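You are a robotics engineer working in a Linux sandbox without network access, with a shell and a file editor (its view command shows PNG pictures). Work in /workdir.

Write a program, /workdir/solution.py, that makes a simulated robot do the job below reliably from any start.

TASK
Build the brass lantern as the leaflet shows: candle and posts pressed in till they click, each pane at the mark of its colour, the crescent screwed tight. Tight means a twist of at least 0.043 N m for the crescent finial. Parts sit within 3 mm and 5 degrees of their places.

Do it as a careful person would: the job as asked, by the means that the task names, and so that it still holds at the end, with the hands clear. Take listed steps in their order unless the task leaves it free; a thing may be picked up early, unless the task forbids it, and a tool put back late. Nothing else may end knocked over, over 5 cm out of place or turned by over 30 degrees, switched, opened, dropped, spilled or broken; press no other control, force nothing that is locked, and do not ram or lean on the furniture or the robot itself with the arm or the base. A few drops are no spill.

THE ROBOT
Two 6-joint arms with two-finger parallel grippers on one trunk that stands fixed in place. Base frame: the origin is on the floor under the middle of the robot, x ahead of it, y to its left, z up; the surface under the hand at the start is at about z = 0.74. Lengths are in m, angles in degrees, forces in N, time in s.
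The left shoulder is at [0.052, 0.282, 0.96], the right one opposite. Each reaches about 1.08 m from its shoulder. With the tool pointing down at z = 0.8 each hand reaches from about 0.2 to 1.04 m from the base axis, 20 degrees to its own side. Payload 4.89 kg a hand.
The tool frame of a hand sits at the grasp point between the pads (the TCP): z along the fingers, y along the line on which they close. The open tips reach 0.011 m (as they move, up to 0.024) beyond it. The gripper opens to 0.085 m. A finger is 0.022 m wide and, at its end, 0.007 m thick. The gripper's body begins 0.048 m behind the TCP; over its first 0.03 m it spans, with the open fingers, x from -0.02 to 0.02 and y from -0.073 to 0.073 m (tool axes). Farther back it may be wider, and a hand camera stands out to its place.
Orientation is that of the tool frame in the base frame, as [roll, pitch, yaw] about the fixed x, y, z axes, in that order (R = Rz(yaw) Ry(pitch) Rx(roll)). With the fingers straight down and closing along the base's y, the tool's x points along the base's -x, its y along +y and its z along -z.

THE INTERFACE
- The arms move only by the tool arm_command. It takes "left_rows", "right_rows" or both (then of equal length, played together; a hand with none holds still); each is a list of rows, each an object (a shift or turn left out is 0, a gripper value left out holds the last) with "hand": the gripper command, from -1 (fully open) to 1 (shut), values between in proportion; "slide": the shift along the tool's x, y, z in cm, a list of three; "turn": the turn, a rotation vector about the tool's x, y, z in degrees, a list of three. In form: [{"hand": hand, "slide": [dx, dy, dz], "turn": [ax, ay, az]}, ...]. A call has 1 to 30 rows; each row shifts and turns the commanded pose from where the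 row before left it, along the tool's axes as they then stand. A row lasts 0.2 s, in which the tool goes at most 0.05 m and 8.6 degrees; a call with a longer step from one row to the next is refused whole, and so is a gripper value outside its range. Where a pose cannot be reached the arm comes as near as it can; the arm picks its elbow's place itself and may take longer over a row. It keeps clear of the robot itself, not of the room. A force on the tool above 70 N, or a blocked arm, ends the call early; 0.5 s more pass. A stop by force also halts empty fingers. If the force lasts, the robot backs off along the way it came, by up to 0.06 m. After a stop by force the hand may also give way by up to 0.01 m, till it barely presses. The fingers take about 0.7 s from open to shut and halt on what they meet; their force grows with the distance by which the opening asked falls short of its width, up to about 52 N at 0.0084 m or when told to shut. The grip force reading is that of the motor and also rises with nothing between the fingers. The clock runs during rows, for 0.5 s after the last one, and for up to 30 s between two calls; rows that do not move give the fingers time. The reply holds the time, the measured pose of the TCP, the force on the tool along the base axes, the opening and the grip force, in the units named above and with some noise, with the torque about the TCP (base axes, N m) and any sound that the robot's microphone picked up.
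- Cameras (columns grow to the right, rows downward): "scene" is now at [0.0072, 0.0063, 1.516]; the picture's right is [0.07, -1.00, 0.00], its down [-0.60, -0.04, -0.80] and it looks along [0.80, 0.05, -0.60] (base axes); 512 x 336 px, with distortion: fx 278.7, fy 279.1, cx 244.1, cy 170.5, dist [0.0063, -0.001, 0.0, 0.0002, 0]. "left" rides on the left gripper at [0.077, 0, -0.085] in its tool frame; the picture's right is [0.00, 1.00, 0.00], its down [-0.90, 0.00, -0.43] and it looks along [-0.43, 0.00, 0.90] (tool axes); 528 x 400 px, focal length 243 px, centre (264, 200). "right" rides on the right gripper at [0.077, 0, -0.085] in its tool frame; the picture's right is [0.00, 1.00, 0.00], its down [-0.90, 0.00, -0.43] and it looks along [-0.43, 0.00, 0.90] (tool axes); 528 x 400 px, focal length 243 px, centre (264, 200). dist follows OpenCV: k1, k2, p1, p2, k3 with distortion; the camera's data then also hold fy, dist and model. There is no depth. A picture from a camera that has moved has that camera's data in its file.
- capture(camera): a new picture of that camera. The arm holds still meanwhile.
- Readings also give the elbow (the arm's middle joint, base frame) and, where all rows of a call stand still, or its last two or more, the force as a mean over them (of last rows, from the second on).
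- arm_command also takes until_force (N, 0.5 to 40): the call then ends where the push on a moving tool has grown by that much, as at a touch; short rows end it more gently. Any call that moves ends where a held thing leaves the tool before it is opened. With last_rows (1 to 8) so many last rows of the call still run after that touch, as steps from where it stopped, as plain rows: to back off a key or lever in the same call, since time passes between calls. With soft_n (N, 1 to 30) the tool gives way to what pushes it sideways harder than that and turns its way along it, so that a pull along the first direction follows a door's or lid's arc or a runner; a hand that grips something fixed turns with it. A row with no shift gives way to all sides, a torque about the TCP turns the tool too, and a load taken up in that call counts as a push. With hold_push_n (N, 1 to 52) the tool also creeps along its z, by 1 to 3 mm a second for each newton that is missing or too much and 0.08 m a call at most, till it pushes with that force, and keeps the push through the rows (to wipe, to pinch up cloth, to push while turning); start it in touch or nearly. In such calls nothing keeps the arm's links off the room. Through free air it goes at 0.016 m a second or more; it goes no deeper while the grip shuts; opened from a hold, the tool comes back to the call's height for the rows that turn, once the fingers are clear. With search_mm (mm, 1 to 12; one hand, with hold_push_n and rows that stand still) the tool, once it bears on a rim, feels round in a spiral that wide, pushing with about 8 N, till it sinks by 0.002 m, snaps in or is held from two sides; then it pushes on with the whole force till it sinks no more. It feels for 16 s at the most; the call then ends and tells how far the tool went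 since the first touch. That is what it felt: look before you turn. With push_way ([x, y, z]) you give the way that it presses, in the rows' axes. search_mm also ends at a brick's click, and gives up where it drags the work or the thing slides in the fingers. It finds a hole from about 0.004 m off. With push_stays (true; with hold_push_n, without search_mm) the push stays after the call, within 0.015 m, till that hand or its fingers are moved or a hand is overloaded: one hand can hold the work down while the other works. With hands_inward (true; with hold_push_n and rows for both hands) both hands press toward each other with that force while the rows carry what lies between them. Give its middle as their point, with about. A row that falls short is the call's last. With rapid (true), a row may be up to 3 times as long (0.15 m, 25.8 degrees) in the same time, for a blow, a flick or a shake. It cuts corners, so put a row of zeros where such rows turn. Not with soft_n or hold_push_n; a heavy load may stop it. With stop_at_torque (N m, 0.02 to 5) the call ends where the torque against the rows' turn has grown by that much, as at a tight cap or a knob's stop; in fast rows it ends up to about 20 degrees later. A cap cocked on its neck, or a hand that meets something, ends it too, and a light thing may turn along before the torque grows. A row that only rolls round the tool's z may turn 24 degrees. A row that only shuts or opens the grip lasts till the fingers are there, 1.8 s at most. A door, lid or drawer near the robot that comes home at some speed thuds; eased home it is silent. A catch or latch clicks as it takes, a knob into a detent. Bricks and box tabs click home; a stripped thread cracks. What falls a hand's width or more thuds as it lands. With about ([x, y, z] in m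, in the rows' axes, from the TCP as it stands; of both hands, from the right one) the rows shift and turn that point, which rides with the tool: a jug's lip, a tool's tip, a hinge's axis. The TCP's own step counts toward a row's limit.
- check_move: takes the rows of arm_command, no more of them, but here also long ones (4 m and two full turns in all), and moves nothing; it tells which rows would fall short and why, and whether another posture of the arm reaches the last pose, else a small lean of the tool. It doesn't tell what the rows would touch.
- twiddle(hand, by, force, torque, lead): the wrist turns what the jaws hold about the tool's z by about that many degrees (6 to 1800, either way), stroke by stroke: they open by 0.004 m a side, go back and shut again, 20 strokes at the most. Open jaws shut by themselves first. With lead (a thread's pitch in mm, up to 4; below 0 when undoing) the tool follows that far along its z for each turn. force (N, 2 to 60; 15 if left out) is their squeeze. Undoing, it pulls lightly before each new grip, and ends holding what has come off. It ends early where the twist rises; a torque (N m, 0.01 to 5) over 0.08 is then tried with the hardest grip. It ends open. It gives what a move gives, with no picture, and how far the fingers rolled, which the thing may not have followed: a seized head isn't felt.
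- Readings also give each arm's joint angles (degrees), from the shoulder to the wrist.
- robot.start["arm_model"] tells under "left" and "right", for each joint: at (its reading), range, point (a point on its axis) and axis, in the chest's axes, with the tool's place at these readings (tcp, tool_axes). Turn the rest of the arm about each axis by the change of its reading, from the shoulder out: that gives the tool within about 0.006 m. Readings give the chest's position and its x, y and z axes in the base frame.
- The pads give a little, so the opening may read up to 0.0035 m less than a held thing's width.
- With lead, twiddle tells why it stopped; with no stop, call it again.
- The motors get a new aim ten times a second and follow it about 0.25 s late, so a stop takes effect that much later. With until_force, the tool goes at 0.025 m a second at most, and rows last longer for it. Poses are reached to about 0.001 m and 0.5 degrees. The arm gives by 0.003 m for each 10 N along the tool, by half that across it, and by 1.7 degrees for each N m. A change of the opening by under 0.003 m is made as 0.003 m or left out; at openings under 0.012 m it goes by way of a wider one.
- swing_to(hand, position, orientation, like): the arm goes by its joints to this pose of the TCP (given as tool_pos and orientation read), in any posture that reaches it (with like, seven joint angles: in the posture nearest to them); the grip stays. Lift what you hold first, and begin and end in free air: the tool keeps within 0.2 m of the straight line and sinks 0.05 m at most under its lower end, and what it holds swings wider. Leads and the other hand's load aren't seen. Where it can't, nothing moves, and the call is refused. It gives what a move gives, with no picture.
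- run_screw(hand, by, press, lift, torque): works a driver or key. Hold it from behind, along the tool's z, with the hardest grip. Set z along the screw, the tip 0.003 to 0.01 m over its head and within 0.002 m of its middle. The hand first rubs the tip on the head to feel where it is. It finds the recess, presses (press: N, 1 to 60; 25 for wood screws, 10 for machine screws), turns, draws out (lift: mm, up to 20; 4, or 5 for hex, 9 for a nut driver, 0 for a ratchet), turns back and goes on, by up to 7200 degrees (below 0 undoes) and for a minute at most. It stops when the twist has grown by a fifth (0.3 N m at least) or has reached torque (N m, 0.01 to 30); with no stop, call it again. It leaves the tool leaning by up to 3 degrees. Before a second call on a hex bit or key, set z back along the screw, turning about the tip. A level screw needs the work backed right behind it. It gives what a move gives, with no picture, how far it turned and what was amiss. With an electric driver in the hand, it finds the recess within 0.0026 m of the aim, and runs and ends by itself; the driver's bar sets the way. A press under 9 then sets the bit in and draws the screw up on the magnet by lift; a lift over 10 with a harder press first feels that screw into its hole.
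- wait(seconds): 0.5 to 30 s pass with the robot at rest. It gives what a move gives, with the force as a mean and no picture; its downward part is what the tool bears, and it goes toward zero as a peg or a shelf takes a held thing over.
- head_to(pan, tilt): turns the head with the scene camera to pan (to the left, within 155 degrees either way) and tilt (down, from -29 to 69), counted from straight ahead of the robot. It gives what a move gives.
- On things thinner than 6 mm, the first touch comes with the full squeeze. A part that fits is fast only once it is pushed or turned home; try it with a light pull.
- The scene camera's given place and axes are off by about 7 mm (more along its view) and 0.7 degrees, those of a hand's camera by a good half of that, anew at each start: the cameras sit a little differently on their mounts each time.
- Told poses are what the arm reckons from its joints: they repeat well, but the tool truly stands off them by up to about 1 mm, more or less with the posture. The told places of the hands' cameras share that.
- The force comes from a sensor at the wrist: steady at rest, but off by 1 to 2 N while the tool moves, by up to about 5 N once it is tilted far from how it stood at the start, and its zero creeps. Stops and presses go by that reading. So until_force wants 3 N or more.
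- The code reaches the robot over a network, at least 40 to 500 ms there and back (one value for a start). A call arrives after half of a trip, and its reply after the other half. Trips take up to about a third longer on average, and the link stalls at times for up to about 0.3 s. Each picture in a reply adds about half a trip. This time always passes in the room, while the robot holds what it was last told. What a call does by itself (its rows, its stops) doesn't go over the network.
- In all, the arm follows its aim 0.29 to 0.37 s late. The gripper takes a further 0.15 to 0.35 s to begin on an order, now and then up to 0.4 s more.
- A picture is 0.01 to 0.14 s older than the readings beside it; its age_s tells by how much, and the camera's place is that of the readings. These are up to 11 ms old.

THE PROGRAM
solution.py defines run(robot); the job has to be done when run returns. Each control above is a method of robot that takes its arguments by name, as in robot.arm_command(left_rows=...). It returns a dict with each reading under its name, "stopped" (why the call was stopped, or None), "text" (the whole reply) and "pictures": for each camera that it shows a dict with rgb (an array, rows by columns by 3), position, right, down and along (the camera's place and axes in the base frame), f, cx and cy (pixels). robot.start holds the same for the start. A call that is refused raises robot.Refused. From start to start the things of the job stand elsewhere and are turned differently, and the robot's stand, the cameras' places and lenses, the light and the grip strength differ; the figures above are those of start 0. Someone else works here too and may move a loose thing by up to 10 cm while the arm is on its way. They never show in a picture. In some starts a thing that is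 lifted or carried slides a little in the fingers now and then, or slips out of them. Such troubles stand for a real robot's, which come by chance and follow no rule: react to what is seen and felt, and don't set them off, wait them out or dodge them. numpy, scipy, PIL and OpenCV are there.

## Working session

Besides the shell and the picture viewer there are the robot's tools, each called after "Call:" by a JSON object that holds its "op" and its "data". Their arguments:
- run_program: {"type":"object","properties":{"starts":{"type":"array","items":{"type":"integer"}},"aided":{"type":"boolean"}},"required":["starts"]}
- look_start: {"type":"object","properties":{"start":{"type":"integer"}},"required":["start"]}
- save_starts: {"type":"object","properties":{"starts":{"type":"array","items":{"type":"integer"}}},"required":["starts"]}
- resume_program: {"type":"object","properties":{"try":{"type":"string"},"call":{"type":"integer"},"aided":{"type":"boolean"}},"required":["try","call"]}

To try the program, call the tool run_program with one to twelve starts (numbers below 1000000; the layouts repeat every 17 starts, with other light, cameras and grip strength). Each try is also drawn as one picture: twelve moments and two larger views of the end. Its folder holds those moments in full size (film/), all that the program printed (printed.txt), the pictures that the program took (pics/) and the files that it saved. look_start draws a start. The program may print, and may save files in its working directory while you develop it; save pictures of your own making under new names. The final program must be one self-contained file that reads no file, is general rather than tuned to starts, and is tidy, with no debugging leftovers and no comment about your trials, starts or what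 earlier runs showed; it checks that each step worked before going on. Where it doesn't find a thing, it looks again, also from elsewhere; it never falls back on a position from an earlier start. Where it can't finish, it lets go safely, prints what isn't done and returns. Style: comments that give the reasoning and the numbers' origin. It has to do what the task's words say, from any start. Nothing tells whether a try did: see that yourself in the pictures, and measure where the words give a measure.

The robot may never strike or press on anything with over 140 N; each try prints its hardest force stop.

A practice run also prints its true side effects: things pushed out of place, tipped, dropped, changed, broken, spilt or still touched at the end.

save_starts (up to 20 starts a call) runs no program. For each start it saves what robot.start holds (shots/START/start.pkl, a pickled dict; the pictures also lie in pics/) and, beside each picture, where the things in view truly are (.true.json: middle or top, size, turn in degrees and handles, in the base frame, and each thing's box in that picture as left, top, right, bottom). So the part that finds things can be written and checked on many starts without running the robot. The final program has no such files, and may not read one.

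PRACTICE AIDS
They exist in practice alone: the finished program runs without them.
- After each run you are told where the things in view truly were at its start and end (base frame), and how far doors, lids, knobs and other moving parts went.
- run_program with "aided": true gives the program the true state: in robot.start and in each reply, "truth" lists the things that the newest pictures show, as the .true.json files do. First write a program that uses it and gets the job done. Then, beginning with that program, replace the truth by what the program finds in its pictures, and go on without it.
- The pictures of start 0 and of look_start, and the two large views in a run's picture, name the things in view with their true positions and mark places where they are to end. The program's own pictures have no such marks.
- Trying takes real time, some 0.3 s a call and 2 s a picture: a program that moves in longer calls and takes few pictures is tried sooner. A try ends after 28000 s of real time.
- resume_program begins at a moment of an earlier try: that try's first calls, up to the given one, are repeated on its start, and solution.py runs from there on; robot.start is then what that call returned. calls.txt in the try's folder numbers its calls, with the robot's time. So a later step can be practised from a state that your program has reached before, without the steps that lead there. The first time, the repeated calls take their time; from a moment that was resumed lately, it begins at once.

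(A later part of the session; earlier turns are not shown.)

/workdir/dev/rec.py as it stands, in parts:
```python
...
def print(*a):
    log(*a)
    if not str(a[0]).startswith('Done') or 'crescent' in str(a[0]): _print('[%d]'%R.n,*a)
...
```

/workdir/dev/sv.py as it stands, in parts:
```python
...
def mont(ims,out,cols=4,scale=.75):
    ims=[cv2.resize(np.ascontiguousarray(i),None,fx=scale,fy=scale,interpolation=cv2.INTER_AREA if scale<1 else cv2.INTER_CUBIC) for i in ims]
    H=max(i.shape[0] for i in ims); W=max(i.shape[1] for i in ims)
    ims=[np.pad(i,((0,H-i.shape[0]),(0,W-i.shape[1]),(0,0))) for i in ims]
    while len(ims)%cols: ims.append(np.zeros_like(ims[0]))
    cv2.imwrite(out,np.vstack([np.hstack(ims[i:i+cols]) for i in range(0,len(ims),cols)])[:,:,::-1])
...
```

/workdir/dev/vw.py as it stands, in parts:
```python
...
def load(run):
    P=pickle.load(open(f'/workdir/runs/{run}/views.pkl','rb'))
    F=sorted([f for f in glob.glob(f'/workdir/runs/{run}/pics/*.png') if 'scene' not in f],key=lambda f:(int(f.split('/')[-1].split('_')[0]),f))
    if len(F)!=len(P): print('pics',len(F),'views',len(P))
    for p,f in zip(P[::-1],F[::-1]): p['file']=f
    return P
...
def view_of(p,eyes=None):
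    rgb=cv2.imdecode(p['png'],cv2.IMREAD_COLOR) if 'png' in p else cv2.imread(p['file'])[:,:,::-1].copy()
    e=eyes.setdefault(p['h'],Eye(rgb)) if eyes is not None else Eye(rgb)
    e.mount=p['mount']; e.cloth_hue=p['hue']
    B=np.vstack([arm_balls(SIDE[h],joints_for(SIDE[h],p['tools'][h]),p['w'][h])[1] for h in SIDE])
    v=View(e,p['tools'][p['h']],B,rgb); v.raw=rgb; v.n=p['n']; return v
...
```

View /workdir/view/a.png

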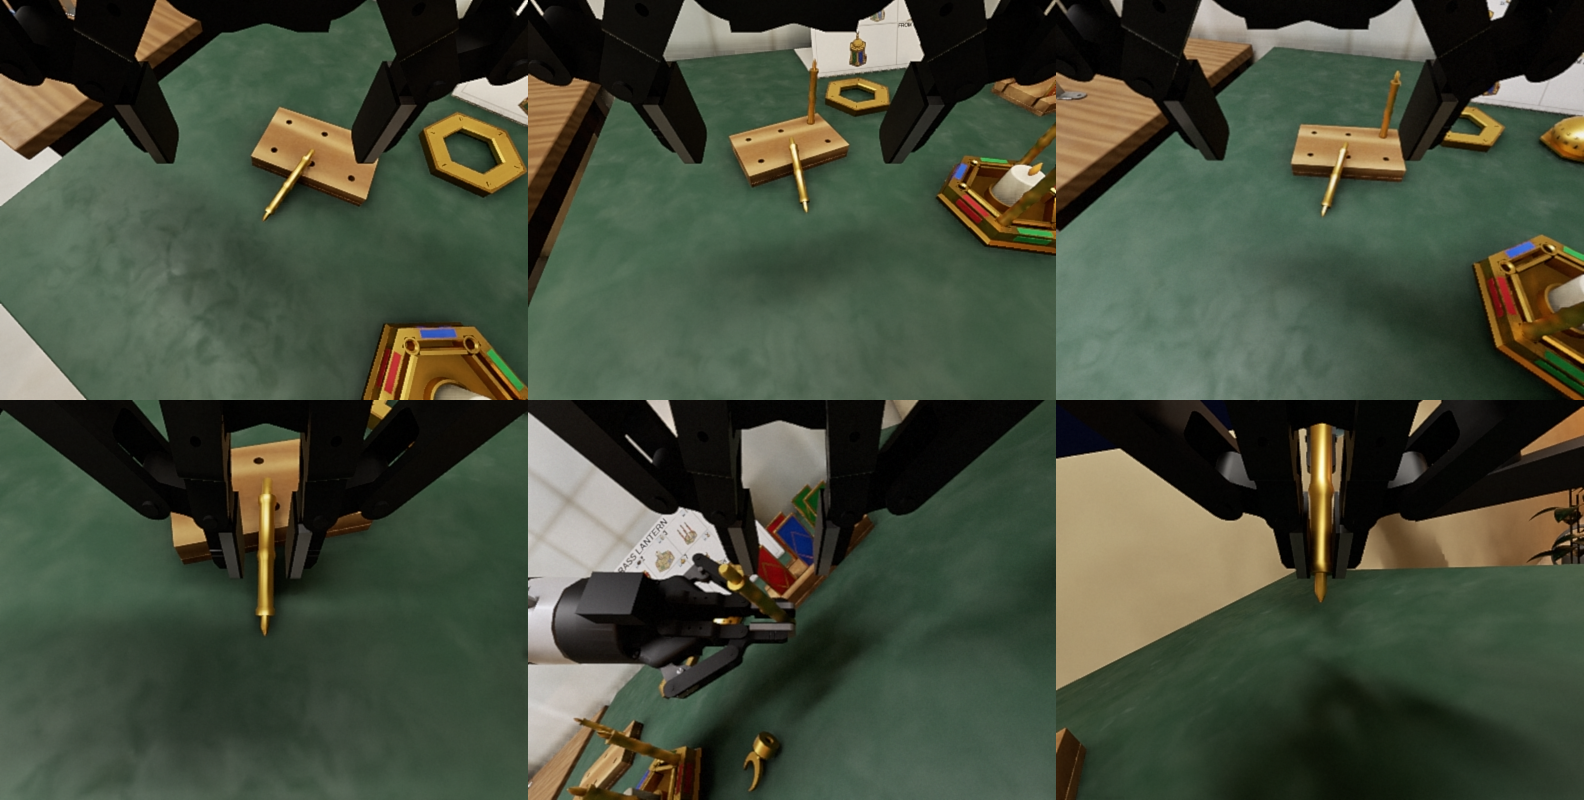

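```bash
cd /workdir/dev; python vw.py 023_start43 331 335 338 --raw -k 3 -s 2 >/dev/null; python - <<'EOF'
from vw import *
P=load('023_start43')
for p in P[-14:]:
    print(p['n'],[(x['name'][:5],x['tilt']) for x in p['truth'] if 'pane' in x['name']])
ims=[]
for n in (338,):
    p=min(P,key=lambda p:abs(p['n']-n)); v=view_of(p); ims.append(cv2.resize(v.raw[::-1,::-1][40:300,130:400],None,fx=3,fy=3,interpolation=cv2.INTER_CUBIC))
p=[p for p in P if 396<p['n']<410][0]; v=view_of(p); ims.append(cv2.resize(v.raw[::-1,::-1][40:300,130:400],None,fx=3,fy=3,interpolation=cv2.INTER_CUBIC))
mont(ims,'/workdir/view/a.png',2,1)
EOF
cd ..; echo == 38; grep -E "^\[(5[6-9][0-9]|6[0-3][0-9]) " runs/023_start38/log.txt | cut -c1-330; echo == 41;  grep -B4 -A18 "didn't go in" runs/023_start41/log.txt | cut -c1-260; echo == 49;  grep -B4 -A12 "didn't go in" runs/023_start49/log.txt | cut -c1-260
```

```text
615 [('red p', 2), ('green', 2), ('blue ', 0), ('red p', 0), ('green', 178), ('blue ', 0)]
618 [('red p', 2), ('green', 2), ('blue ', 0), ('red p', 0), ('green', 178), ('blue ', 0)]
619 [('red p', 2), ('green', 2), ('blue ', 0), ('red p', 0), ('green', 178), ('blue ', 0)]
631 [('red p', 2), ('green', 2), ('blue ', 0), ('red p', 0), ('green', 178), ('blue ', 0)]
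632 [('red p', 2), ('green', 2), ('blue ', 0), ('red p', 0), ('green', 178), ('blue ', 0)]
635 [('red p', 2), ('green', 2), ('blue ', 0), ('red p', 0), ('green', 178), ('blue ', 0)]
645 [('red p', 2), ('green', 2), ('blue ', 0), ('red p', 0), ('green', 178), ('blue ', 0)]
646 [('red p', 2), ('green', 2), ('blue ', 0), ('red p', 0), ('green', 178), ('blue ', 0)]
657 [('red p', 2), ('green', 2), ('blue ', 0), ('red p', 0), ('green', 178), ('blue ', 0)]
658 [('red p', 2), ('green', 2), ('blue ', 0), ('red p', 0), ('green', 178), ('blue ', 0)]
661 [('red p', 2), ('green', 2), ('blue ', 0), ('red p', 0), ('green', 178), ('blue ', 0)]
662 [('red p', 2), ('green', 2), ('blue ', 0), ('red p', 0), ('green', 178), ('blue ', 0)]
739 [('red p', 2), ('green', 2), ('blue ', 0), ('red p', 0), ('green', 178), ('blue ', 0)]
740 [('red p', 2), ('green', 2), ('blue ', 0), ('red p', 0), ('green', 178), ('blue ', 0)]
== 38
[566 932s] pick finial right tilt 16 w 22.8 [] F [ 0.5 -0.4 -0.5]
[571 942s]  measure True rough [ 0.3 -0.1  0.1 -2.   2.7  0.2] base [0. 0. 0.] [[(154, 0.75)]]
[575 948s]  close finial True [(24.8, [0.6, 1.3, 0.2]), (24.8, [0.6, 1.5, 0.0]), (4.0, [0.5, 2.9, 2.2])]
[583 968s]  measure True rough [-0.6  0.2  4.7  0.  -1.4 -0.1] base [ 1.4 -1.3 -0. ] [[(45, 0.84), (410, 0.76)]]
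[587 974s]  measure True fine [-0.4  0.1  0.1 -0.   0.1 -0. ] base [-0.1 -0.4  0.1] [[(22, 0.58), (447, 0.67)]]
[598 990s]  press (False, False) start [ 0.8 -0.3] (-0.6 -0.3 3.2|-0 -0 4) (-0.9 -0.4 3.0|-1 -0 6) (-0.5 -0.3 3.1|-2 0 8) (-1.0 -0.4 2.9|-2 0 9) (-1.0 -0.3 2.9|-0 -0 4)
[600 993s] Trying again: the finial didn't go in.
[603 994s]  measure True rough [-1.5 -0.  -0.7 -0.1  0.5 -0. ] base [ 0.3  0.1 -0. ] [[(45, 0.44), (417, 0.65)], [(45, 0.45), (416, 0.65)], [(46, 0.45), (416, 0.65)], [(45, 0.47), (416, 0.65)], [(44, 0.33), (418, 0.65)], [(45, 0.17), (418, 0.65)], [(48, 0.3), (418, 0.65)], [(44, 0.42), (416, 0.66)], [(44, 0.44), (417, 0.65)], [(
[606 1008s] Trying again: the finial met something on the way to its place.
[610 1010s]  measure True rough [ 0.3 -0.  -0.1 -0.1  0.  -0. ] base [-0.  -0.   0.1] [[(44, 0.43), (411, 0.66)], [(42, 0.45), (412, 0.66)], [(46, 0.41), (412, 0.66)], [(44, 0.47), (411, 0.66)], [(38, 0.33), (414, 0.66)], [(41, 0.19), (413, 0.67)], [(92, 0.3), (412, 0.66)], [(43, 0.44), (412, 0.66)], [(44, 0.42), (412, 0.66)], [
[614 1022s]  measure True fine [ 0.4  0.  -0.1  0.  -0.1 -0. ] base [-0.   0.3  0.1] [[(25, 0.58), (449, 0.67)]]
[625 1038s]  press (False, False) start [-0.3 -0.3] (0.0 -0.2 2.8|-1 -1 2) (-0.2 -0.4 2.7|-2 -0 4) (-0.4 0.1 2.6|-2 -1 6) (-0.5 -0.1 2.5|-2 -0 8) (-0.4 -0.3 2.6|-1 -0 5)
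[638 1057s]  press (False, False) start [0.4 0.6] (-0.9 -0.8 2.6|-1 -1 4) (-0.9 -0.8 2.6|-1 -1 4) (-1.0 -1.0 2.5|-2 -1 6) (-1.3 -0.8 2.3|-2 -0 8) (-1.2 -0.8 2.3|-2 0 10) (-1.0 -1.0 2.4|-1 -0 6)
== 41
[145 308s] pick post right tilt 0 w 12.8 [] F [-0.5 -0.2  0.1]
[149 316s]  measure True rough [-0.5  0.6  3.2 -0.9 -0.2 -1.3] base [ 0.1  1.7 -0.1] [[(76, 0.87), (891, 0.84)]]
[153 321s]  measure True fine [ 0.1 -0.3 -0.1 -0.  -0.   0. ] base [-0.3 -0.6 -0. ] [[(54, 0.91), (825, 0.82)]]
[164 341s]  press (False, False) start [-0.5 -0.5] (-0.1 -0.6 3.5|0 0 2) (0.0 -0.6 3.4|-0 0 5) (0.1 -0.5 3.4|-1 -0 7) (0.1 -0.4 3.4|-2 -0 10) (0.1 -0.4 3.5|-1 -0 3)
[166 345s] Trying again: the post didn't go in.
[170 348s]  measure True rough [-0.2  0.4  0.7 -0.1 -0.1 -0.4] base [ 0.1  0.3 -0. ] [[(75, 0.86), (889, 0.83)]]
[174 354s]  measure True fine [ 0.3 -0.2 -0.3 -0.  -0.1 -0. ] base [ 0.  -0.1 -0. ] [[(55, 0.86), (823, 0.81)]]
[185 373s]  press (False, False) start [ 0.4 -0.5] (-0.3 -0.9 4.1|-0 0 3) (-0.2 -0.9 4.0|-1 0 5) (-0.2 -0.8 4.0|-2 0 7) (0.2 -0.4 4.0|-1 1 9) (-0.3 -0.8 4.0|0 1 4)
[209 413s]  press (False, False) start [0.3 0.1] (0.3 -0.1 14.5|-1 -1 2) (0.2 -0.4 14.1|-1 -1 3) (0.1 -0.4 11.9|-1 -1 -0) (-0.3 -0.3 11.1|-1 -1 0) (-0.3 -0.5 10.1|-1 -1 0) (-0.3 -0.2 9.3|-1 -1 0) (-0.3 -0.2 8.3|-1 -0 1) (-0.4 -0.3 7.0|-1 -0 0) (-0.4 -0.6 5.8|-
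[231 449s]  press (False, False) start [-0.9 -0.7] (0.2 0.1 12.7|-0 -0 0) (0.5 0.2 11.6|-0 -0 1) (0.2 -0.1 10.5|-1 -0 0) (0.1 0.0 10.5|-1 0 0) (0.1 0.3 9.4|-1 -0 0) (0.0 0.1 8.1|-1 -1 0) (0.2 -0.2 7.3|-1 2 1) (-0.4 0.1 6.3|1 1 1) (-0.4 0.1 5.1|-0 0 1) (-0.4 0.
[243 469s]  press (False, False) start [-0.1 -0.4] (-0.1 -0.7 4.0|0 -0 3) (0.0 -0.7 4.0|0 -0 5) (0.1 -0.7 4.0|-0 0 7) (-0.2 -0.6 3.9|1 -0 9) (0.1 -0.7 4.0|0 -0 6)
[263 503s]  press (False, False) start [ 0.1 -0.1] (-0.1 0.2 12.2|0 0 -0) (-0.0 0.2 11.3|0 0 0) (-0.0 0.2 10.1|0 0 0) (-0.1 0.4 9.1|0 1 0) (-0.3 0.1 8.3|-0 1 0) (-0.1 0.3 7.5|0 1 -0) (-0.0 0.3 6.4|-0 0 -0) (-0.2 0.4 5.3|-0 0 -0) (-0.1 0.3 4.0|-0 1 -0) (-0.1 0.
[275 524s]  press (False, False) start [0.4 0.5] (0.3 0.1 3.8|0 -0 3) (0.4 0.1 3.8|0 -0 5) (0.3 0.1 3.7|0 -1 7) (0.5 0.1 3.7|-1 -1 10) (-0.2 0.1 3.8|1 -1 3)
[287 545s]  press (False, False) start [0.  0.2] (-0.2 -0.2 4.2|1 0 3) (-0.1 -0.2 4.2|0 0 5) (-0.4 0.0 4.1|1 -0 7) (-0.0 0.0 4.1|0 0 10) (-0.4 0.0 4.2|1 -0 5)
[311 585s]  press (False, False) start [-0.1 -0.5] (-0.4 -1.2 14.9|0 -1 4) (0.1 -1.3 14.5|-1 -2 4) (-0.0 -1.7 12.3|-0 -2 1) (-0.2 -2.1 11.4|-0 -1 1) (-0.5 -1.9 10.3|0 -1 0) (0.2 -2.4 9.0|-0 -0 0) (-0.0 -2.6 8.0|-0 -0 0) (0.2 -2.6 6.8|1 -0 0) (-0.0 -2.8 5.8|0 -
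[323 604s]  press (False, False) start [ 0.3 -0.3] (-0.0 0.1 16.5|-0 0 3) (0.1 0.1 16.5|-1 0 5) (0.3 -0.2 16.5|-2 -1 8) (-0.2 -0.3 16.5|0 -1 9) (-0.0 -0.4 16.5|-0 -1 5)
[333 620s]  press (False, False) start [-0.1 -0.2] (0.3 0.1 16.5|-0 1 3) (0.4 0.1 16.4|-1 0 5) (0.5 0.2 16.4|-1 0 7) (0.6 0.2 16.4|-2 -0 10) (0.1 0.2 16.5|1 0 6)
[355 656s]  press (False, False) start [ 0.2 -0.1] (-0.4 0.6 14.0|1 1 2) (-0.5 0.8 12.6|1 3 1) (-0.4 1.1 11.7|1 1 1) (-0.5 1.3 10.5|1 0 1) (-0.4 1.3 9.8|0 0 0) (-0.4 1.6 8.6|1 0 1) (-0.2 1.0 7.6|1 1 1) (-0.2 1.4 6.6|0 0 1) (-0.3 1.4 5.6|-0 1 0) (-0.6 1.8 4.4|-
[367 674s]  press (False, False) start [0.3 0.3] (0.2 0.1 16.5|-0 -1 3) (0.3 0.1 16.5|-1 -1 5) (0.4 0.2 16.5|-1 -1 8) (0.4 -0.3 16.5|-1 1 10) (0.5 -0.1 16.5|-1 0 6)
[389 710s]  press (False, False) start [-0.6  0.2] (-0.1 -0.3 12.8|0 -0 1) (0.0 -0.2 11.6|-0 -0 1) (-0.1 -0.1 10.6|-0 -2 1) (-0.3 -0.2 9.4|-0 -1 1) (-0.1 -0.4 8.7|0 -1 1) (-0.1 -0.5 7.9|0 -0 1) (-0.2 -0.6 6.4|-0 -0 0) (-0.5 -0.5 5.6|-1 -1 0) (-0.5 -0.5 5.6|-1 
[391 713s] Trying again: the post didn't go in.
[394 715s]  measure True rough [-1.3  1.9  0.2  1.4  1.  -0.2] base [-0.3  0.3  0.1] [[(75, 0.89), (891, 0.83)]]
[398 721s]  measure True fine [ 0.2 -0.4 -0.5 -0.1 -0.1 -0. ] base [ 0.3 -0.3  0. ] [[(58, 0.87), (836, 0.82)]]
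[413 748s]  press (np.True_, True) start [ 0.4 -1.2] (0.2 -0.5 3.2|0 -0 3) (0.3 -0.4 3.1|-0 -1 8) (0.5 -0.2 3.1|-1 -0 10) (0.6 -0.1 3.1|-2 -1 14) (0.3 -0.0 3.1|-2 -2 18) (0.4 -0.5 3.0|-1 -0 21) (0.7 -0.2 2.9|-1 -1 23) (-0.3 -0.4 1.4|-6 -0 25) (-0.5 -0.5 1.4|1 
[418 755s]  check post 0.7 [[('post', 74, 0.9), ('base', 763, 0.84)]] truth (array([ 0.1,  0.3, -0.4]), 0)
[426 771s] pick post left tilt 0 w 12.8 [] F [-0.1 -0.2 -1.8]
[432 784s]  measure True rough [-1.  -1.2 -1.  -1.6  1.3  0.3] base [ 0.9  0.1 -0.2] [[(51, 0.67), (712, 0.78)]]
[436 789s]  measure True fine [-0.1  0.4  0.1  0.1 -0.   0. ] base [-0.3 -0.2  0.1] [[(41, 0.53), (631, 0.73)]]
[461 832s]  press (np.True_, True) start [ 0.  -1.2] (-0.5 -0.6 8.1|0 -0 0) (-0.5 -0.5 7.3|-0 -2 0) (-0.4 -0.5 6.3|-0 -1 1) (-0.5 -0.5 5.0|-0 -0 0) (-0.6 -0.8 3.9|-0 0 0) (-0.6 -0.7 3.0|-0 -0 0) (-0.7 -0.6 1.9|-0 -0 0) (-0.8 -0.6 1.2|-0 -0 1) (-1.0 -0.4 0.5|-0
[466 839s]  check post 0.7 [[('post', 56, 0.67), ('base', 580, 0.74)]] truth (array([ 0.2, -0.4, -0.2]), 0)
[473 854s] pick post left tilt 0 w 12.8 [] F [ 0.  -0.1 -1.5]
[477 861s]  measure True rough [ 0.4 -0.2  1.5 -0.1 -0.3 -1. ] base [-1.2 -0.1  0.2] [[(93, 0.93), (880, 0.77)]]
[481 865s]  measure True fine [ 0.  -0.2 -0.2 -0.1  0.  -0. ] base [ 0.2 -0.1 -0.1] [[(63, 0.83), (957, 0.78)]]
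[498 896s]  press (np.True_, True) start [-0.1  0.2] (0.1 -0.1 1.3|0 0 3) (0.2 -0.1 1.3|-0 0 7) (0.3 -0.3 1.3|-0 0 8) (0.1 -0.4 1.2|-0 0 12) (0.3 -0.5 1.2|-1 1 16) (0.2 -0.1 1.1|-1 0 18) (0.2 -0.3 1.1|-1 1 20) (0.2 -0.5 1.1|-1 1 23) (0.5 -0.2 1.0|-1 1 26) (0.7
[503 903s]  check post 0.8 [[('post', 87, 0.88), ('base', 882, 0.78)]] truth (array([ 0.7, -0.2, -0.5]), 0)
[510 917s] pick post left tilt 0 w 12.8 [] F [ 0.1 -0.5 -1.7]
[513 920s]  measure True rough [-0.1 -1.6  0.9 -0.   0.1  0.1] base [ 1.4 -1.9 -0.3] [[(86, 0.81), (546, 0.77)]]
[517 926s]  measure True fine [-0.5  0.8 -0.1  0.1  0.1 -0. ] base [-0.6  0.9  0.1] [[(22, 0.79), (701, 0.78)]]
[529 948s]  press (np.True_, True) start [-0.4 -0.9] (0.1 -0.6 1.6|-0 0 3) (0.1 -0.6 1.5|-1 0 7) (0.2 -0.7 1.5|-1 1 9) (0.3 -0.7 1.4|-2 1 12) (-0.2 -0.4 0.3|-2 2 14) (-0.4 -0.4 0.3|2 0 6)
== 49
[384 686s] pick pane right tilt 0 w 4.3 [] F [ 0.7 -0.1 -0.3]
[389 702s]  measure True rough [-2.2 -0.1  0.3 -0.1  0.9  0.2] base [-0.7  0.8 -0.3] [[(130, 0.69), (915, 0.73)]]
[393 707s]  measure True fine [-0.  -0.  -0.3 -0.  -0.1  0. ] base [ 0.5 -0.2 -0.1] [[(56, 0.55), (819, 0.64)]]
[404 724s]  press (False, False) start [-0.8  0.3] (-0.4 0.7 15.0|0 0 2) (-0.4 0.7 15.0|-0 -0 5) (-0.3 0.7 15.0|-0 -0 7) (-0.1 0.7 15.0|-1 -0 8) (-0.2 0.8 15.0|-0 0 5)
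[406 727s] Trying again: the pane didn't go in.
[410 730s]  measure True rough [ -0.   -0.2 -11.3  -0.2   0.3   0.2] base [-0.2  0.2  0.1] [[(106, 0.75), (886, 0.73)]]
[414 736s]  measure True fine [ 0.  -0.  -0.   0.  -0.1 -0. ] base [ 0.3 -0.2 -0. ] [[(60, 0.38), (811, 0.65)]]
[422 750s]  press (False, False) start [-0.  -0.3] (0.5 0.8 -4.4|0 0 -0) (0.5 0.7 -4.4|0 0 0)
[447 790s]  press (False, False) start [ 0.4 -0.3] (-0.6 -0.7 14.9|0 -1 1) (-0.6 -0.3 14.7|0 -2 1) (-0.5 -0.6 13.2|0 -1 1) (-0.9 -0.4 12.1|0 -2 1) (-0.9 -0.7 11.8|0 -1 1) (-0.7 -0.3 9.6|-0 -2 0) (-0.9 -0.7 9.3|0 -1 1) (-0.5 -1.1 7.4|-1 -0 1) (-0.7 -0.6 6.9|0 -
[458 809s]  press (False, False) start [ 0.4 -0.2] (0.1 0.5 -3.3|0 0 -0) (0.2 0.5 -3.1|0 0 -0) (-0.1 0.5 -4.8|0 0 0) (-0.1 0.5 -4.8|0 0 0)
[468 827s]  press (False, False) start [0.9 0.5] (-0.0 1.2 -2.9|2 2 -1) (0.4 1.1 -3.8|1 2 1) (0.7 1.4 -3.9|1 1 -0)
[479 847s]  press (False, False) start [ 0.2 -0.3] (-0.8 -0.5 -2.5|-0 -1 0) (-0.8 -0.6 -2.6|-0 -1 0) (-1.1 -0.4 -4.3|-1 -0 -0) (-1.1 -0.5 -4.3|-0 -0 0)
[491 868s]  press (False, False) start [-0.4 -0.6] (-0.2 0.4 -0.4|0 0 1) (-0.1 0.3 -1.5|0 -0 1) (0.0 0.5 -2.2|0 0 0) (0.0 0.4 -3.5|0 -0 1) (0.0 0.4 -3.6|0 0 0)
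[500 884s]  press (np.True_, False) start [ 0.  -0.9] (-0.0 -0.0 1.8|1 2 2) (0.2 0.1 1.7|1 2 4)
[505 890s]  check pane 1.7 [[('pane', 53, 0.64), ('base', 770, 0.68)]] truth (array([ 0.3,  0.4, -0.3]), 2)
[512 903s] pick pane right tilt 0 w 4.3 [] F [ 0.2 -0.1 -0.8]
[516 908s]  measure True rough [-0.2 -0.1  0.1 -0.1 -0.1  0.2] base [ 1.7 -0.4  0.1] [[(135, 0.62), (1197, 0.7)], [(134, 0.62), (1195, 0.7)], [(137, 0.62), (1196, 0.7)], [(132, 0.63), (1195, 0.7)], [(140, 0.53), (1197, 0.7)], [(127, 0.46), (1198, 0.7)], [(145,
--
[568 1003s] pick pane right tilt 0 w 4.3 [] F [ 0.8  0.2 -0.1]
[572 1011s]  measure True rough [-1.8 -0.2 -2.5 -0.3  0.1  0.2] base [ 0.   1.5 -0. ] [[(145, 0.68), (1218, 0.61)]]
[576 1016s]  measure True fine [-0.4  0.1  1.   0.   0.2  0. ] base [-0.6 -0.4  0.4] [[(71, 0.42), (1066, 0.53)]]
[585 1032s]  press (False, False) start [ 0.2 -0. ] (0.5 -0.3 14.1|-0 -0 3) (0.6 -0.2 14.0|-0 0 5) (0.7 -0.2 14.0|-0 -0 7) (0.8 -0.1 14.0|-1 -0 9) (0.2 -0.1 14.1|1 0 5)
[587 1034s] Trying again: the pane didn't go in.
[590 1036s]  measure True rough [ 0.8 -0.1 -0.3 -0.1 -0.3  0. ] base [ 0.6  0.2 -0.3] [[(135, 0.73), (1186, 0.61)]]
[594 1042s]  measure True fine [-0.6  0.1  1.1  0.   0.2  0. ] base [-0.5 -0.3  0.3] [[(79, 0.41), (1074, 0.55)]]
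[603 1057s]  press (False, False) start [0.1 0.1] (0.0 0.2 14.9|-1 -0 3) (0.0 0.2 14.8|-1 -0 5) (-0.3 0.3 14.9|0 -0 7) (0.1 -0.2 14.8|-1 -1 9) (-0.4 -0.2 14.9|1 -1 5)
[622 1086s]  press (False, False) start [0.6 0.1] (0.2 0.8 20.3|-0 1 2) (0.2 0.8 20.2|-0 1 4) (0.0 1.3 18.9|-1 0 4) (-0.1 1.1 18.7|-1 1 4) (-0.2 1.1 17.6|-1 1 4) (-0.1 1.0 16.3|-1 1 4) (-0.2 1.4 15.3|-1 0 4) (-0.1 1.0 14.9|-2 1 4) (-0.2 1.0 14.9|-2 1 6) (-0.1 
[630 1099s]  press (np.True_, False) start [0.2 0.4] (-0.1 -0.4 -0.9|1 -1 3)
[635 1105s]  check pane 2.4 [[('pane', 71, 0.5), ('base', 1026, 0.6)]] truth (array([-1. ,  0. ,  0.3]), 2)
[642 1119s] pick pane right tilt 0 w 4.3 [] F [ 0.8 -0.1 -0.1]
[646 1125s]  measure True rough [-0.7 -0.2  1.2 -0.3  1.4  0.2] base [-0.4  0.3  0.2] [[(129, 0.76), (1184, 0.66)]]
[650 1130s]  measure True fine [0. 0. 0. 0. 0. 0.] base [ 0.1  0.1 -0.3] [[(37, 0.33), (1069, 0.57)]]
[658 1145s]  press (np.True_, False) start [0.8 0.8] (0.6 -0.2 1.3|0 0 3) (0.6 -0.2 1.3|0 0 3)
[663 1151s]  check pane 1.6 [[('pane', 42, 0.41), ('base', 997, 0.64)]] truth (array([-0.4, -1.2,  0.2]), 0)
[663 1151s] Done: panes.
```

View /workdir/view/a.png

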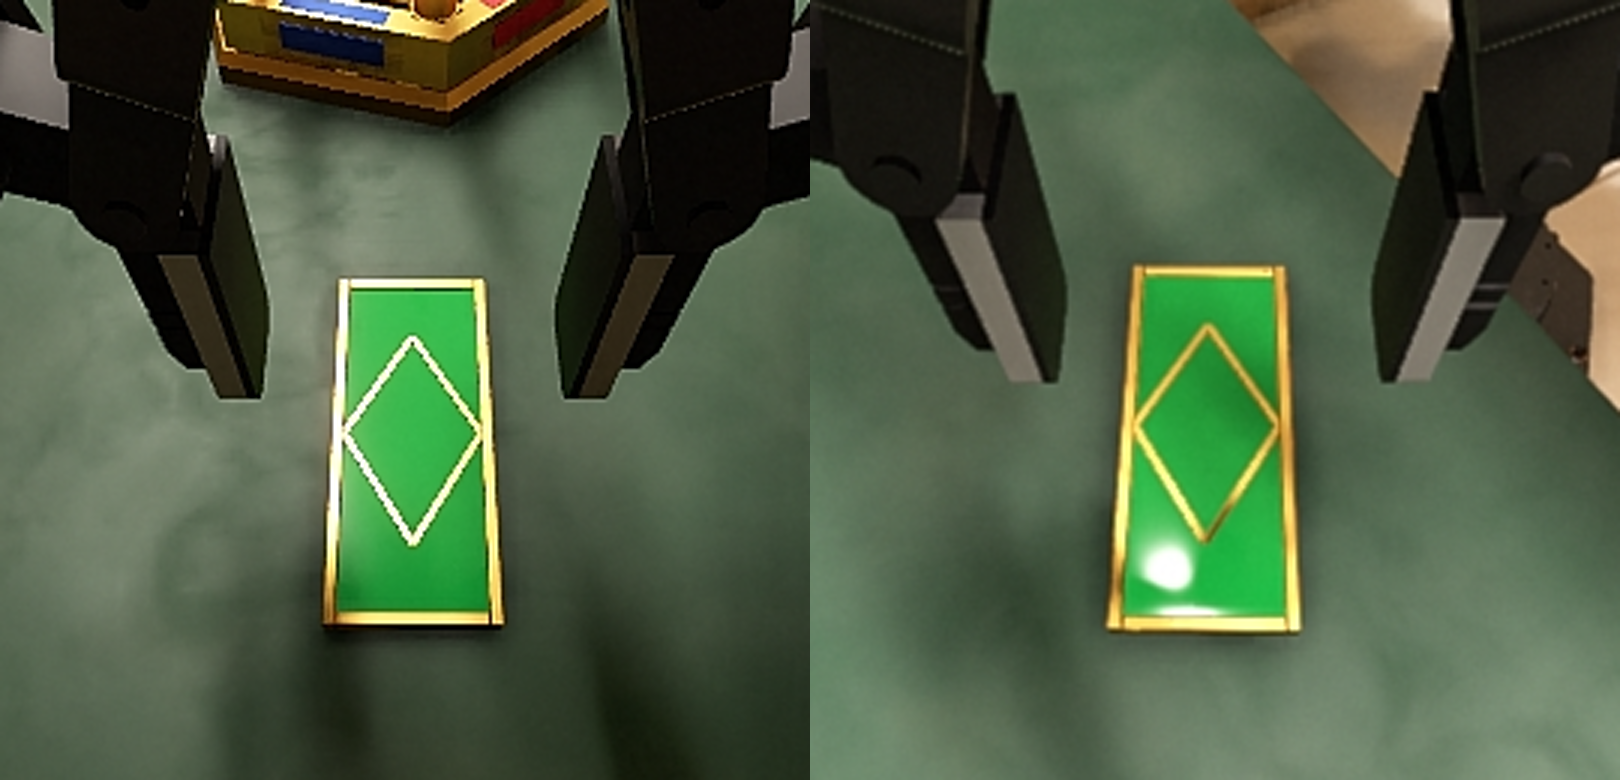

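```bash
cd /workdir && wc -l src/*.py && cat src/a_shapes.py
```

```text
  268 src/a_shapes.py
  111 src/b_robot.py
  398 src/c_vision.py
  265 src/d_cell.py
  188 src/e_finder.py
  184 src/f_hands.py
  347 src/g_job.py
 1761 total
"""Builds the brass lantern in the leaflet's order: base, candle, posts, panes, crown, dome, crescent.

The parts are known as simple solids. The hand cameras find them on the green table and measure
them again before every grip and every insertion. The base is first set where both hands reach it
from straight above; one hand then works while the other lends its camera from the side.

Lengths are in m (the solids in mm), angles in degrees, forces in N. A pose is a 4 x 4 matrix.
"""
import heapq
from contextlib import suppress
from functools import lru_cache
from itertools import product

import cv2
import numpy as np
from scipy.optimize import linear_sum_assignment
from scipy.spatial import ConvexHull, cKDTree
from scipy.spatial.distance import cdist
from scipy.spatial.transform import Rotation

MM = 0.001
TABLE = 0.74  # height of the table top, from the task
UP = np.array([0.0, 0.0, 1.0])


class Trouble(Exception):
    """A step did not work out; the text says which and how."""


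# ---------------------------------------------------------------------------------------------
# Poses
# ---------------------------------------------------------------------------------------------

def pose(place=(0, 0, 0), axes=np.eye(3)):
    matrix = np.eye(4)
    matrix[:3, :3], matrix[:3, 3] = axes, place
    return matrix


def shift(x=0.0, y=0.0, z=0.0):
    return pose((x, y, z))


def turn(axis, degrees):
    i, j = {"x": (1, 2), "y": (2, 0), "z": (0, 1)}[axis]
    matrix = np.eye(4)
    matrix[i, i] = matrix[j, j] = np.cos(np.radians(degrees))
    matrix[j, i] = np.sin(np.radians(degrees))
    matrix[i, j] = -matrix[j, i]
    return matrix


def inverse(frame):
    return pose(-frame[:3, 3] @ frame[:3, :3], frame[:3, :3].T)


def carry(frame, points):
    """Points given in a frame, seen from outside it."""
    return np.asarray(points) @ frame[:3, :3].T + frame[:3, 3]


def nudged(frame, step):
    """The frame shifted by step[:3] and turned by step[3:] (radians), in its own axes."""
    return frame @ pose(step[:3], Rotation.from_rotvec(step[3:]).as_matrix())


def step_between(start, end):
    """The step that nudges start onto end."""
    relative = inverse(start) @ end
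    return np.r_[relative[:3, 3], Rotation.from_matrix(relative[:3, :3]).as_rotvec()]


def apart(start, end):
    """Distance and angle between two poses."""
    step = step_between(start, end)
    return np.linalg.norm(step[:3]), np.degrees(np.linalg.norm(step[3:]))


def yaw_of(frame):
    return np.degrees(np.arctan2(frame[1, 0], frame[0, 0]))


def lean_of(frame):
    return np.degrees(np.arccos(np.clip(frame[2, 2], -1, 1)))


def on_table(x, y, yaw):
    return shift(x, y, TABLE) @ turn("z", yaw)


DOWN = turn("y", 180)  # the tool straight down, its camera on the robot's side


# ---------------------------------------------------------------------------------------------
# The parts as unions of convex pieces. Sizes in mm, measured in close pictures and by the jaws.
# A part's frame sits in the middle of its foot with z up; hexagons have a corner on x.
# ---------------------------------------------------------------------------------------------

STUFFS = ("cloth", "brass", "wood", "white", "red", "green", "blue", "colour")
CLOTH, BRASS, WOOD, WHITE, RED, GREEN, BLUE, COLOUR = range(len(STUFFS))
CORNER = 1 / np.cos(np.radians(30))  # a hexagon's corner radius over its apothem


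def block(stuff, xs, ys, zs, yaw=0):
    return [(stuff, carry(turn("z", yaw), [(x, y, z) for x in xs for y in ys for z in zs]))]


def lathe(stuff, profile, sides=16):
    """A convex (radius, height) profile turned about z."""
    angles = np.arange(sides) * 2 * np.pi / sides
    return [(stuff, np.array([(r * np.cos(a), r * np.sin(a), z) for r, z in profile for a in angles]))]


def hexagon(stuff, profile):
    return lathe(stuff, [(apothem * CORNER, z) for apothem, z in profile], 6)


def ring(stuff, radii, zs, sides):
    angles = np.arange(sides + 1) * 2 * np.pi / sides
    return [(stuff, np.array([(r * np.cos(a), r * np.sin(a), z) for r in radii for z in zs for a in angles[k:k + 2]]))
            for k in range(sides)]


class Shape:
    """Convex pieces, arranged for casting rays, finding outlines and keeping clear."""

    def __init__(self, pieces):
        self.stuffs = np.array([stuff for stuff, _ in pieces])
        planes, edges, self.edge_piece, skin, centres = [], [], [], [], []
        for index, (_, corners) in enumerate(pieces):
            hull = ConvexHull(corners * MM)
            normals = hull.equations[:, :3]
            planes.append(hull.equations[np.unique(hull.equations.round(5), axis=0, return_index=True)[1]])
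            for i, triangle in enumerate(hull.simplices):
                skin.append(self._dotted(hull.points[triangle]))
                centres.append(np.broadcast_to(hull.points.mean(0), skin[-1].shape))
                for k, j in enumerate(hull.neighbors[i]):
                    if i < j and normals[i] @ normals[j] < 0.9999:
                        edges.append([*hull.points[np.delete(triangle, k)], normals[i], normals[j]])
                        self.edge_piece.append(index)
        self.planes = np.vstack(planes)
        self.first_plane = np.cumsum([0] + [len(p) for p in planes[:-1]])
        self.edges, self.edge_piece = np.array(edges), np.array(self.edge_piece)
        self.pieces = [corners * MM for _, corners in pieces]
        self.corners = np.vstack(self.pieces)
        self.middle = (self.corners.min(0) + self.corners.max(0)) / 2
        self.radius = np.linalg.norm(self.corners - self.middle, axis=1).max()
        skin, centres = np.vstack(skin), np.vstack(centres)
        fine, coarse = (np.unique((skin / (mm * MM)).round(), axis=0, return_index=True)[1] for mm in (3, 7))
        self.skin, self.coarse_skin = skin[fine], skin[coarse]
        self.core = 0.6 * skin[coarse] + 0.4 * centres[coarse]  # points well inside

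    @staticmethod
    def _dotted(triangle):
        """Points about 3 mm apart on a triangle."""
        n = int(np.linalg.norm(triangle - np.roll(triangle, 1, 0), axis=1).max() / (3 * MM)) + 1
        i, j = np.triu_indices(n + 1)
        return np.c_[i, j - i, n - j] / n @ triangle

    def cast(self, origin, rays):
        """Where each ray first meets the shape (in ray lengths; inf if never), and which stuff."""
        depth, stuff = np.full(len(rays), np.inf), np.full(len(rays), -1)
        toward = self.middle - origin
        near = toward @ toward - (rays @ toward) ** 2 / (rays ** 2).sum(1) < self.radius ** 2
        if near.any():
            slope = rays[near] @ self.planes[:, :3].T + 1e-12
            cross = -(self.planes[:, :3] @ origin + self.planes[:, 3]) / slope
            enter = np.maximum.reduceat(np.where(slope < 0, cross, -np.inf), self.first_plane, 1)
            leave = np.minimum.reduceat(np.where(slope > 0, cross, np.inf), self.first_plane, 1)
            enter[(enter > leave) | (enter < 0)] = np.inf
            depth[near], stuff[near] = enter.min(1), self.stuffs[enter.argmin(1)]
        return depth, stuff


SOCKET_RADIUS, SLOT_RADIUS = 58 * MM, 50.2 * MM


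@lru_cache(None)
def base_shape(marks=(COLOUR,) * 6):
    pieces = hexagon(BRASS, [(68.9, 0), (68.9, 4.5), (65.7, 10)]) + hexagon(BRASS, [(43, 6), (43, 12)])
    pieces += ring(BRASS, (42.5 * CORNER, 65.7 * CORNER), (8, 27.9), 6) + ring(BRASS, (18.7, 22.5), (12, 22), 12)
    for side, stuff in enumerate(marks):
        pieces += block(stuff, (56.9, 63.8), (-17, 17), (27.8, 28), 30 + 60 * side)
        pieces += block(stuff, (65.6, 65.8), (-17, 17), (14, 24), 30 + 60 * side)
    return Shape(pieces)


@lru_cache(None)
def pane_shape(stuff=COLOUR):
    return Shape(block(BRASS, (-20.4, 20.4), (-2.2, 2.2), (0, 99.5)) + block(stuff, (-17.4, 17.4), (-2.25, 2.25), (3, 96.4)))


def crescent_pieces():
    """Between a circle of 16.5 mm round z = 37.5 and one of 12.5 mm round z = 42, which meet in the horns."""
    outer, inner = np.radians(np.linspace(-133, 133, 13)), np.radians(np.linspace(-112, 112, 13))
    rims = np.stack([np.c_[16.5 * np.sin(outer), 37.5 - 16.5 * np.cos(outer)],
                     np.c_[12.5 * np.sin(inner), 42 - 12.5 * np.cos(inner)]], 1)
    return [(BRASS, np.array([(x, y, z) for x, z in rims[k:k + 2].reshape(4, 2) for y in (-2, 2)])) for k in range(12)]


CANDLE = Shape(lathe(WHITE, [(18, 0), (18, 45)], 20) + lathe(BRASS, [(2, 45), (4.5, 51), (0.5, 63)], 8))
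POST = Shape(lathe(BRASS, [(4, 0), (4, 14)], 12) + lathe(BRASS, [(5.3, 14), (5.3, 98)], 12)
             + lathe(BRASS, [(6.7, 14), (6.7, 16), (5.3, 19)], 12) + lathe(BRASS, [(5.3, 51), (6.4, 56), (5.3, 61)], 12)
             + lathe(BRASS, [(5.3, 93), (6.8, 96), (6.8, 98.5)], 12) + lathe(BRASS, [(2.9, 98), (2.9, 106), (0.7, 113)], 12))
CROWN = Shape(ring(BRASS, (36 * CORNER, 62 * CORNER), (5, 14), 6) + ring(BRASS, (58 * CORNER, 62 * CORNER), (0, 5), 6))
DOME = Shape(hexagon(BRASS, [(35, 0), (35, 7.5)]) + hexagon(BRASS, [(43, 7.5), (43, 11.5)])
             + lathe(BRASS, [(35, 11.5), (39, 19), (40, 27), (37, 36), (28, 46), (11, 57)], 24)
             + lathe(BRASS, [(10.4, 55), (10.4, 74)]) + lathe(BRASS, [(2.5, 74), (2.5, 83)], 8))
FINIAL = Shape(lathe(BRASS, [(11.75, 0), (11.75, 12.5), (8.5, 16), (3, 18)]) + lathe(BRASS, [(2.8, 17), (2.8, 22)], 8)
               + crescent_pieces())
POST_RACK = Shape(block(WOOD, (-80, 80), (-50, 50), (0, 23.5)))
PANE_RACK = Shape(block(WOOD, (-100, 100), (-55, 55), (0, 26)))
# Where the parts stand in their racks.
POST_HOLES = [shift(x * MM, y * MM, 10 * MM) for y in (-28, 28) for x in (-55, 0, 55)]
PANE_GROOVES = [shift(x * MM, y * MM, 8 * MM) for y in (-32, 32) for x in (-65, 0, 65)]


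def resting(shape, tipped):
    """The pose of a shape that lies tipped like this, its middle over the origin."""
    x, y, _ = carry(tipped, shape.middle)
    return shift(-x, -y, -carry(tipped, shape.corners)[:, 2].min()) @ tipped


class Kind:
    """How a sort of thing rests, is gripped and goes in. Lengths in mm.

    period     the turn about z after which it is the same again; ROUND if any turn will do
    rests      the ways in which it can lie on the table
    top_grip   (point between the pads, level of the fingertips, width there, room for each finger, steepest tilt)
    side_grip  for one that lies: (distance along its axis, width there)
    depth      how far it sinks into its place
    aside      how far outside that place it is held up to the cameras, so that the cloth shows behind it
    press      for one that clicks: (level of its upper shoulder, opening at which the fingertips bear on that)"""

    def __init__(self, name, shape, period, rests=(np.eye(4),), top_grip=None, side_grip=None, depth=0, aside=0, press=None):
        self.name, self.shape, self.period = name, shape, period
        self.rests = [resting(shape, tipped) for tipped in rests]
        self.top_grip, self.side_grip, self.press = top_grip, side_grip, press
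        self.depth, self.aside = depth * MM, aside * MM


ROUND = 30  # steps in which a free turn is tried
KINDS = {kind.name: kind for kind in [
    Kind("base", base_shape(), 60, top_grip=((0, 0, 19), 13.3, 44.8, 4.8, 16)),  # by the candle's cup
    Kind("post rack", POST_RACK, 180),
    Kind("pane rack", PANE_RACK, 180),
    Kind("crown", CROWN, 60, top_grip=((0, 49, 10), 2, 26, 8, 36), depth=15),
    Kind("dome", DOME, 60, top_grip=((0, 0, 68), 58.5, 20.8, 9, 36), depth=8),
    Kind("candle", CANDLE, ROUND, (turn("y", 90), np.eye(4)), ((0, 0, 35), 25, 36, 7, 12), (11, 36), 13, 100, (45, 15)),
    Kind("finial", FINIAL, ROUND, (turn("x", -102),), ((0, 0, 28), 21, 4, 10, 0), (4, 23.5), 11, 80),
    Kind("post", POST, ROUND, (turn("y", 90),), ((0, 0, 96), 70, 13.4, 8, 36), (35, 10.6), 14, 60, (98.5, 7)),
    Kind("pane", pane_shape(), 180, (turn("x", 90),), ((0, 0, 90), 72, 4.4, 7, 24), (35, 40.8), 16, 50)]}


class Thing:
    """A part or rack and where it is believed to be."""

    def __init__(self, kind, frame=np.eye(4), on=None):
        self.kind, self.name, self.frame = KINDS[kind], kind, frame
        self.shape, self.period, self.colour = self.kind.shape, self.kind.period, None
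        self.on = on  # the rack or base that it stands in
        self.berths = [(on, frame)] if on else []  # where in the rack or base it may have fallen after a slip
        self.doubted = False  # whether it has to be looked for
        self.home = self.clicked = False  # whether it was felt to go into its place, and heard to click

    @property
    def middle(self):
        return carry(self.frame, self.shape.middle)
```

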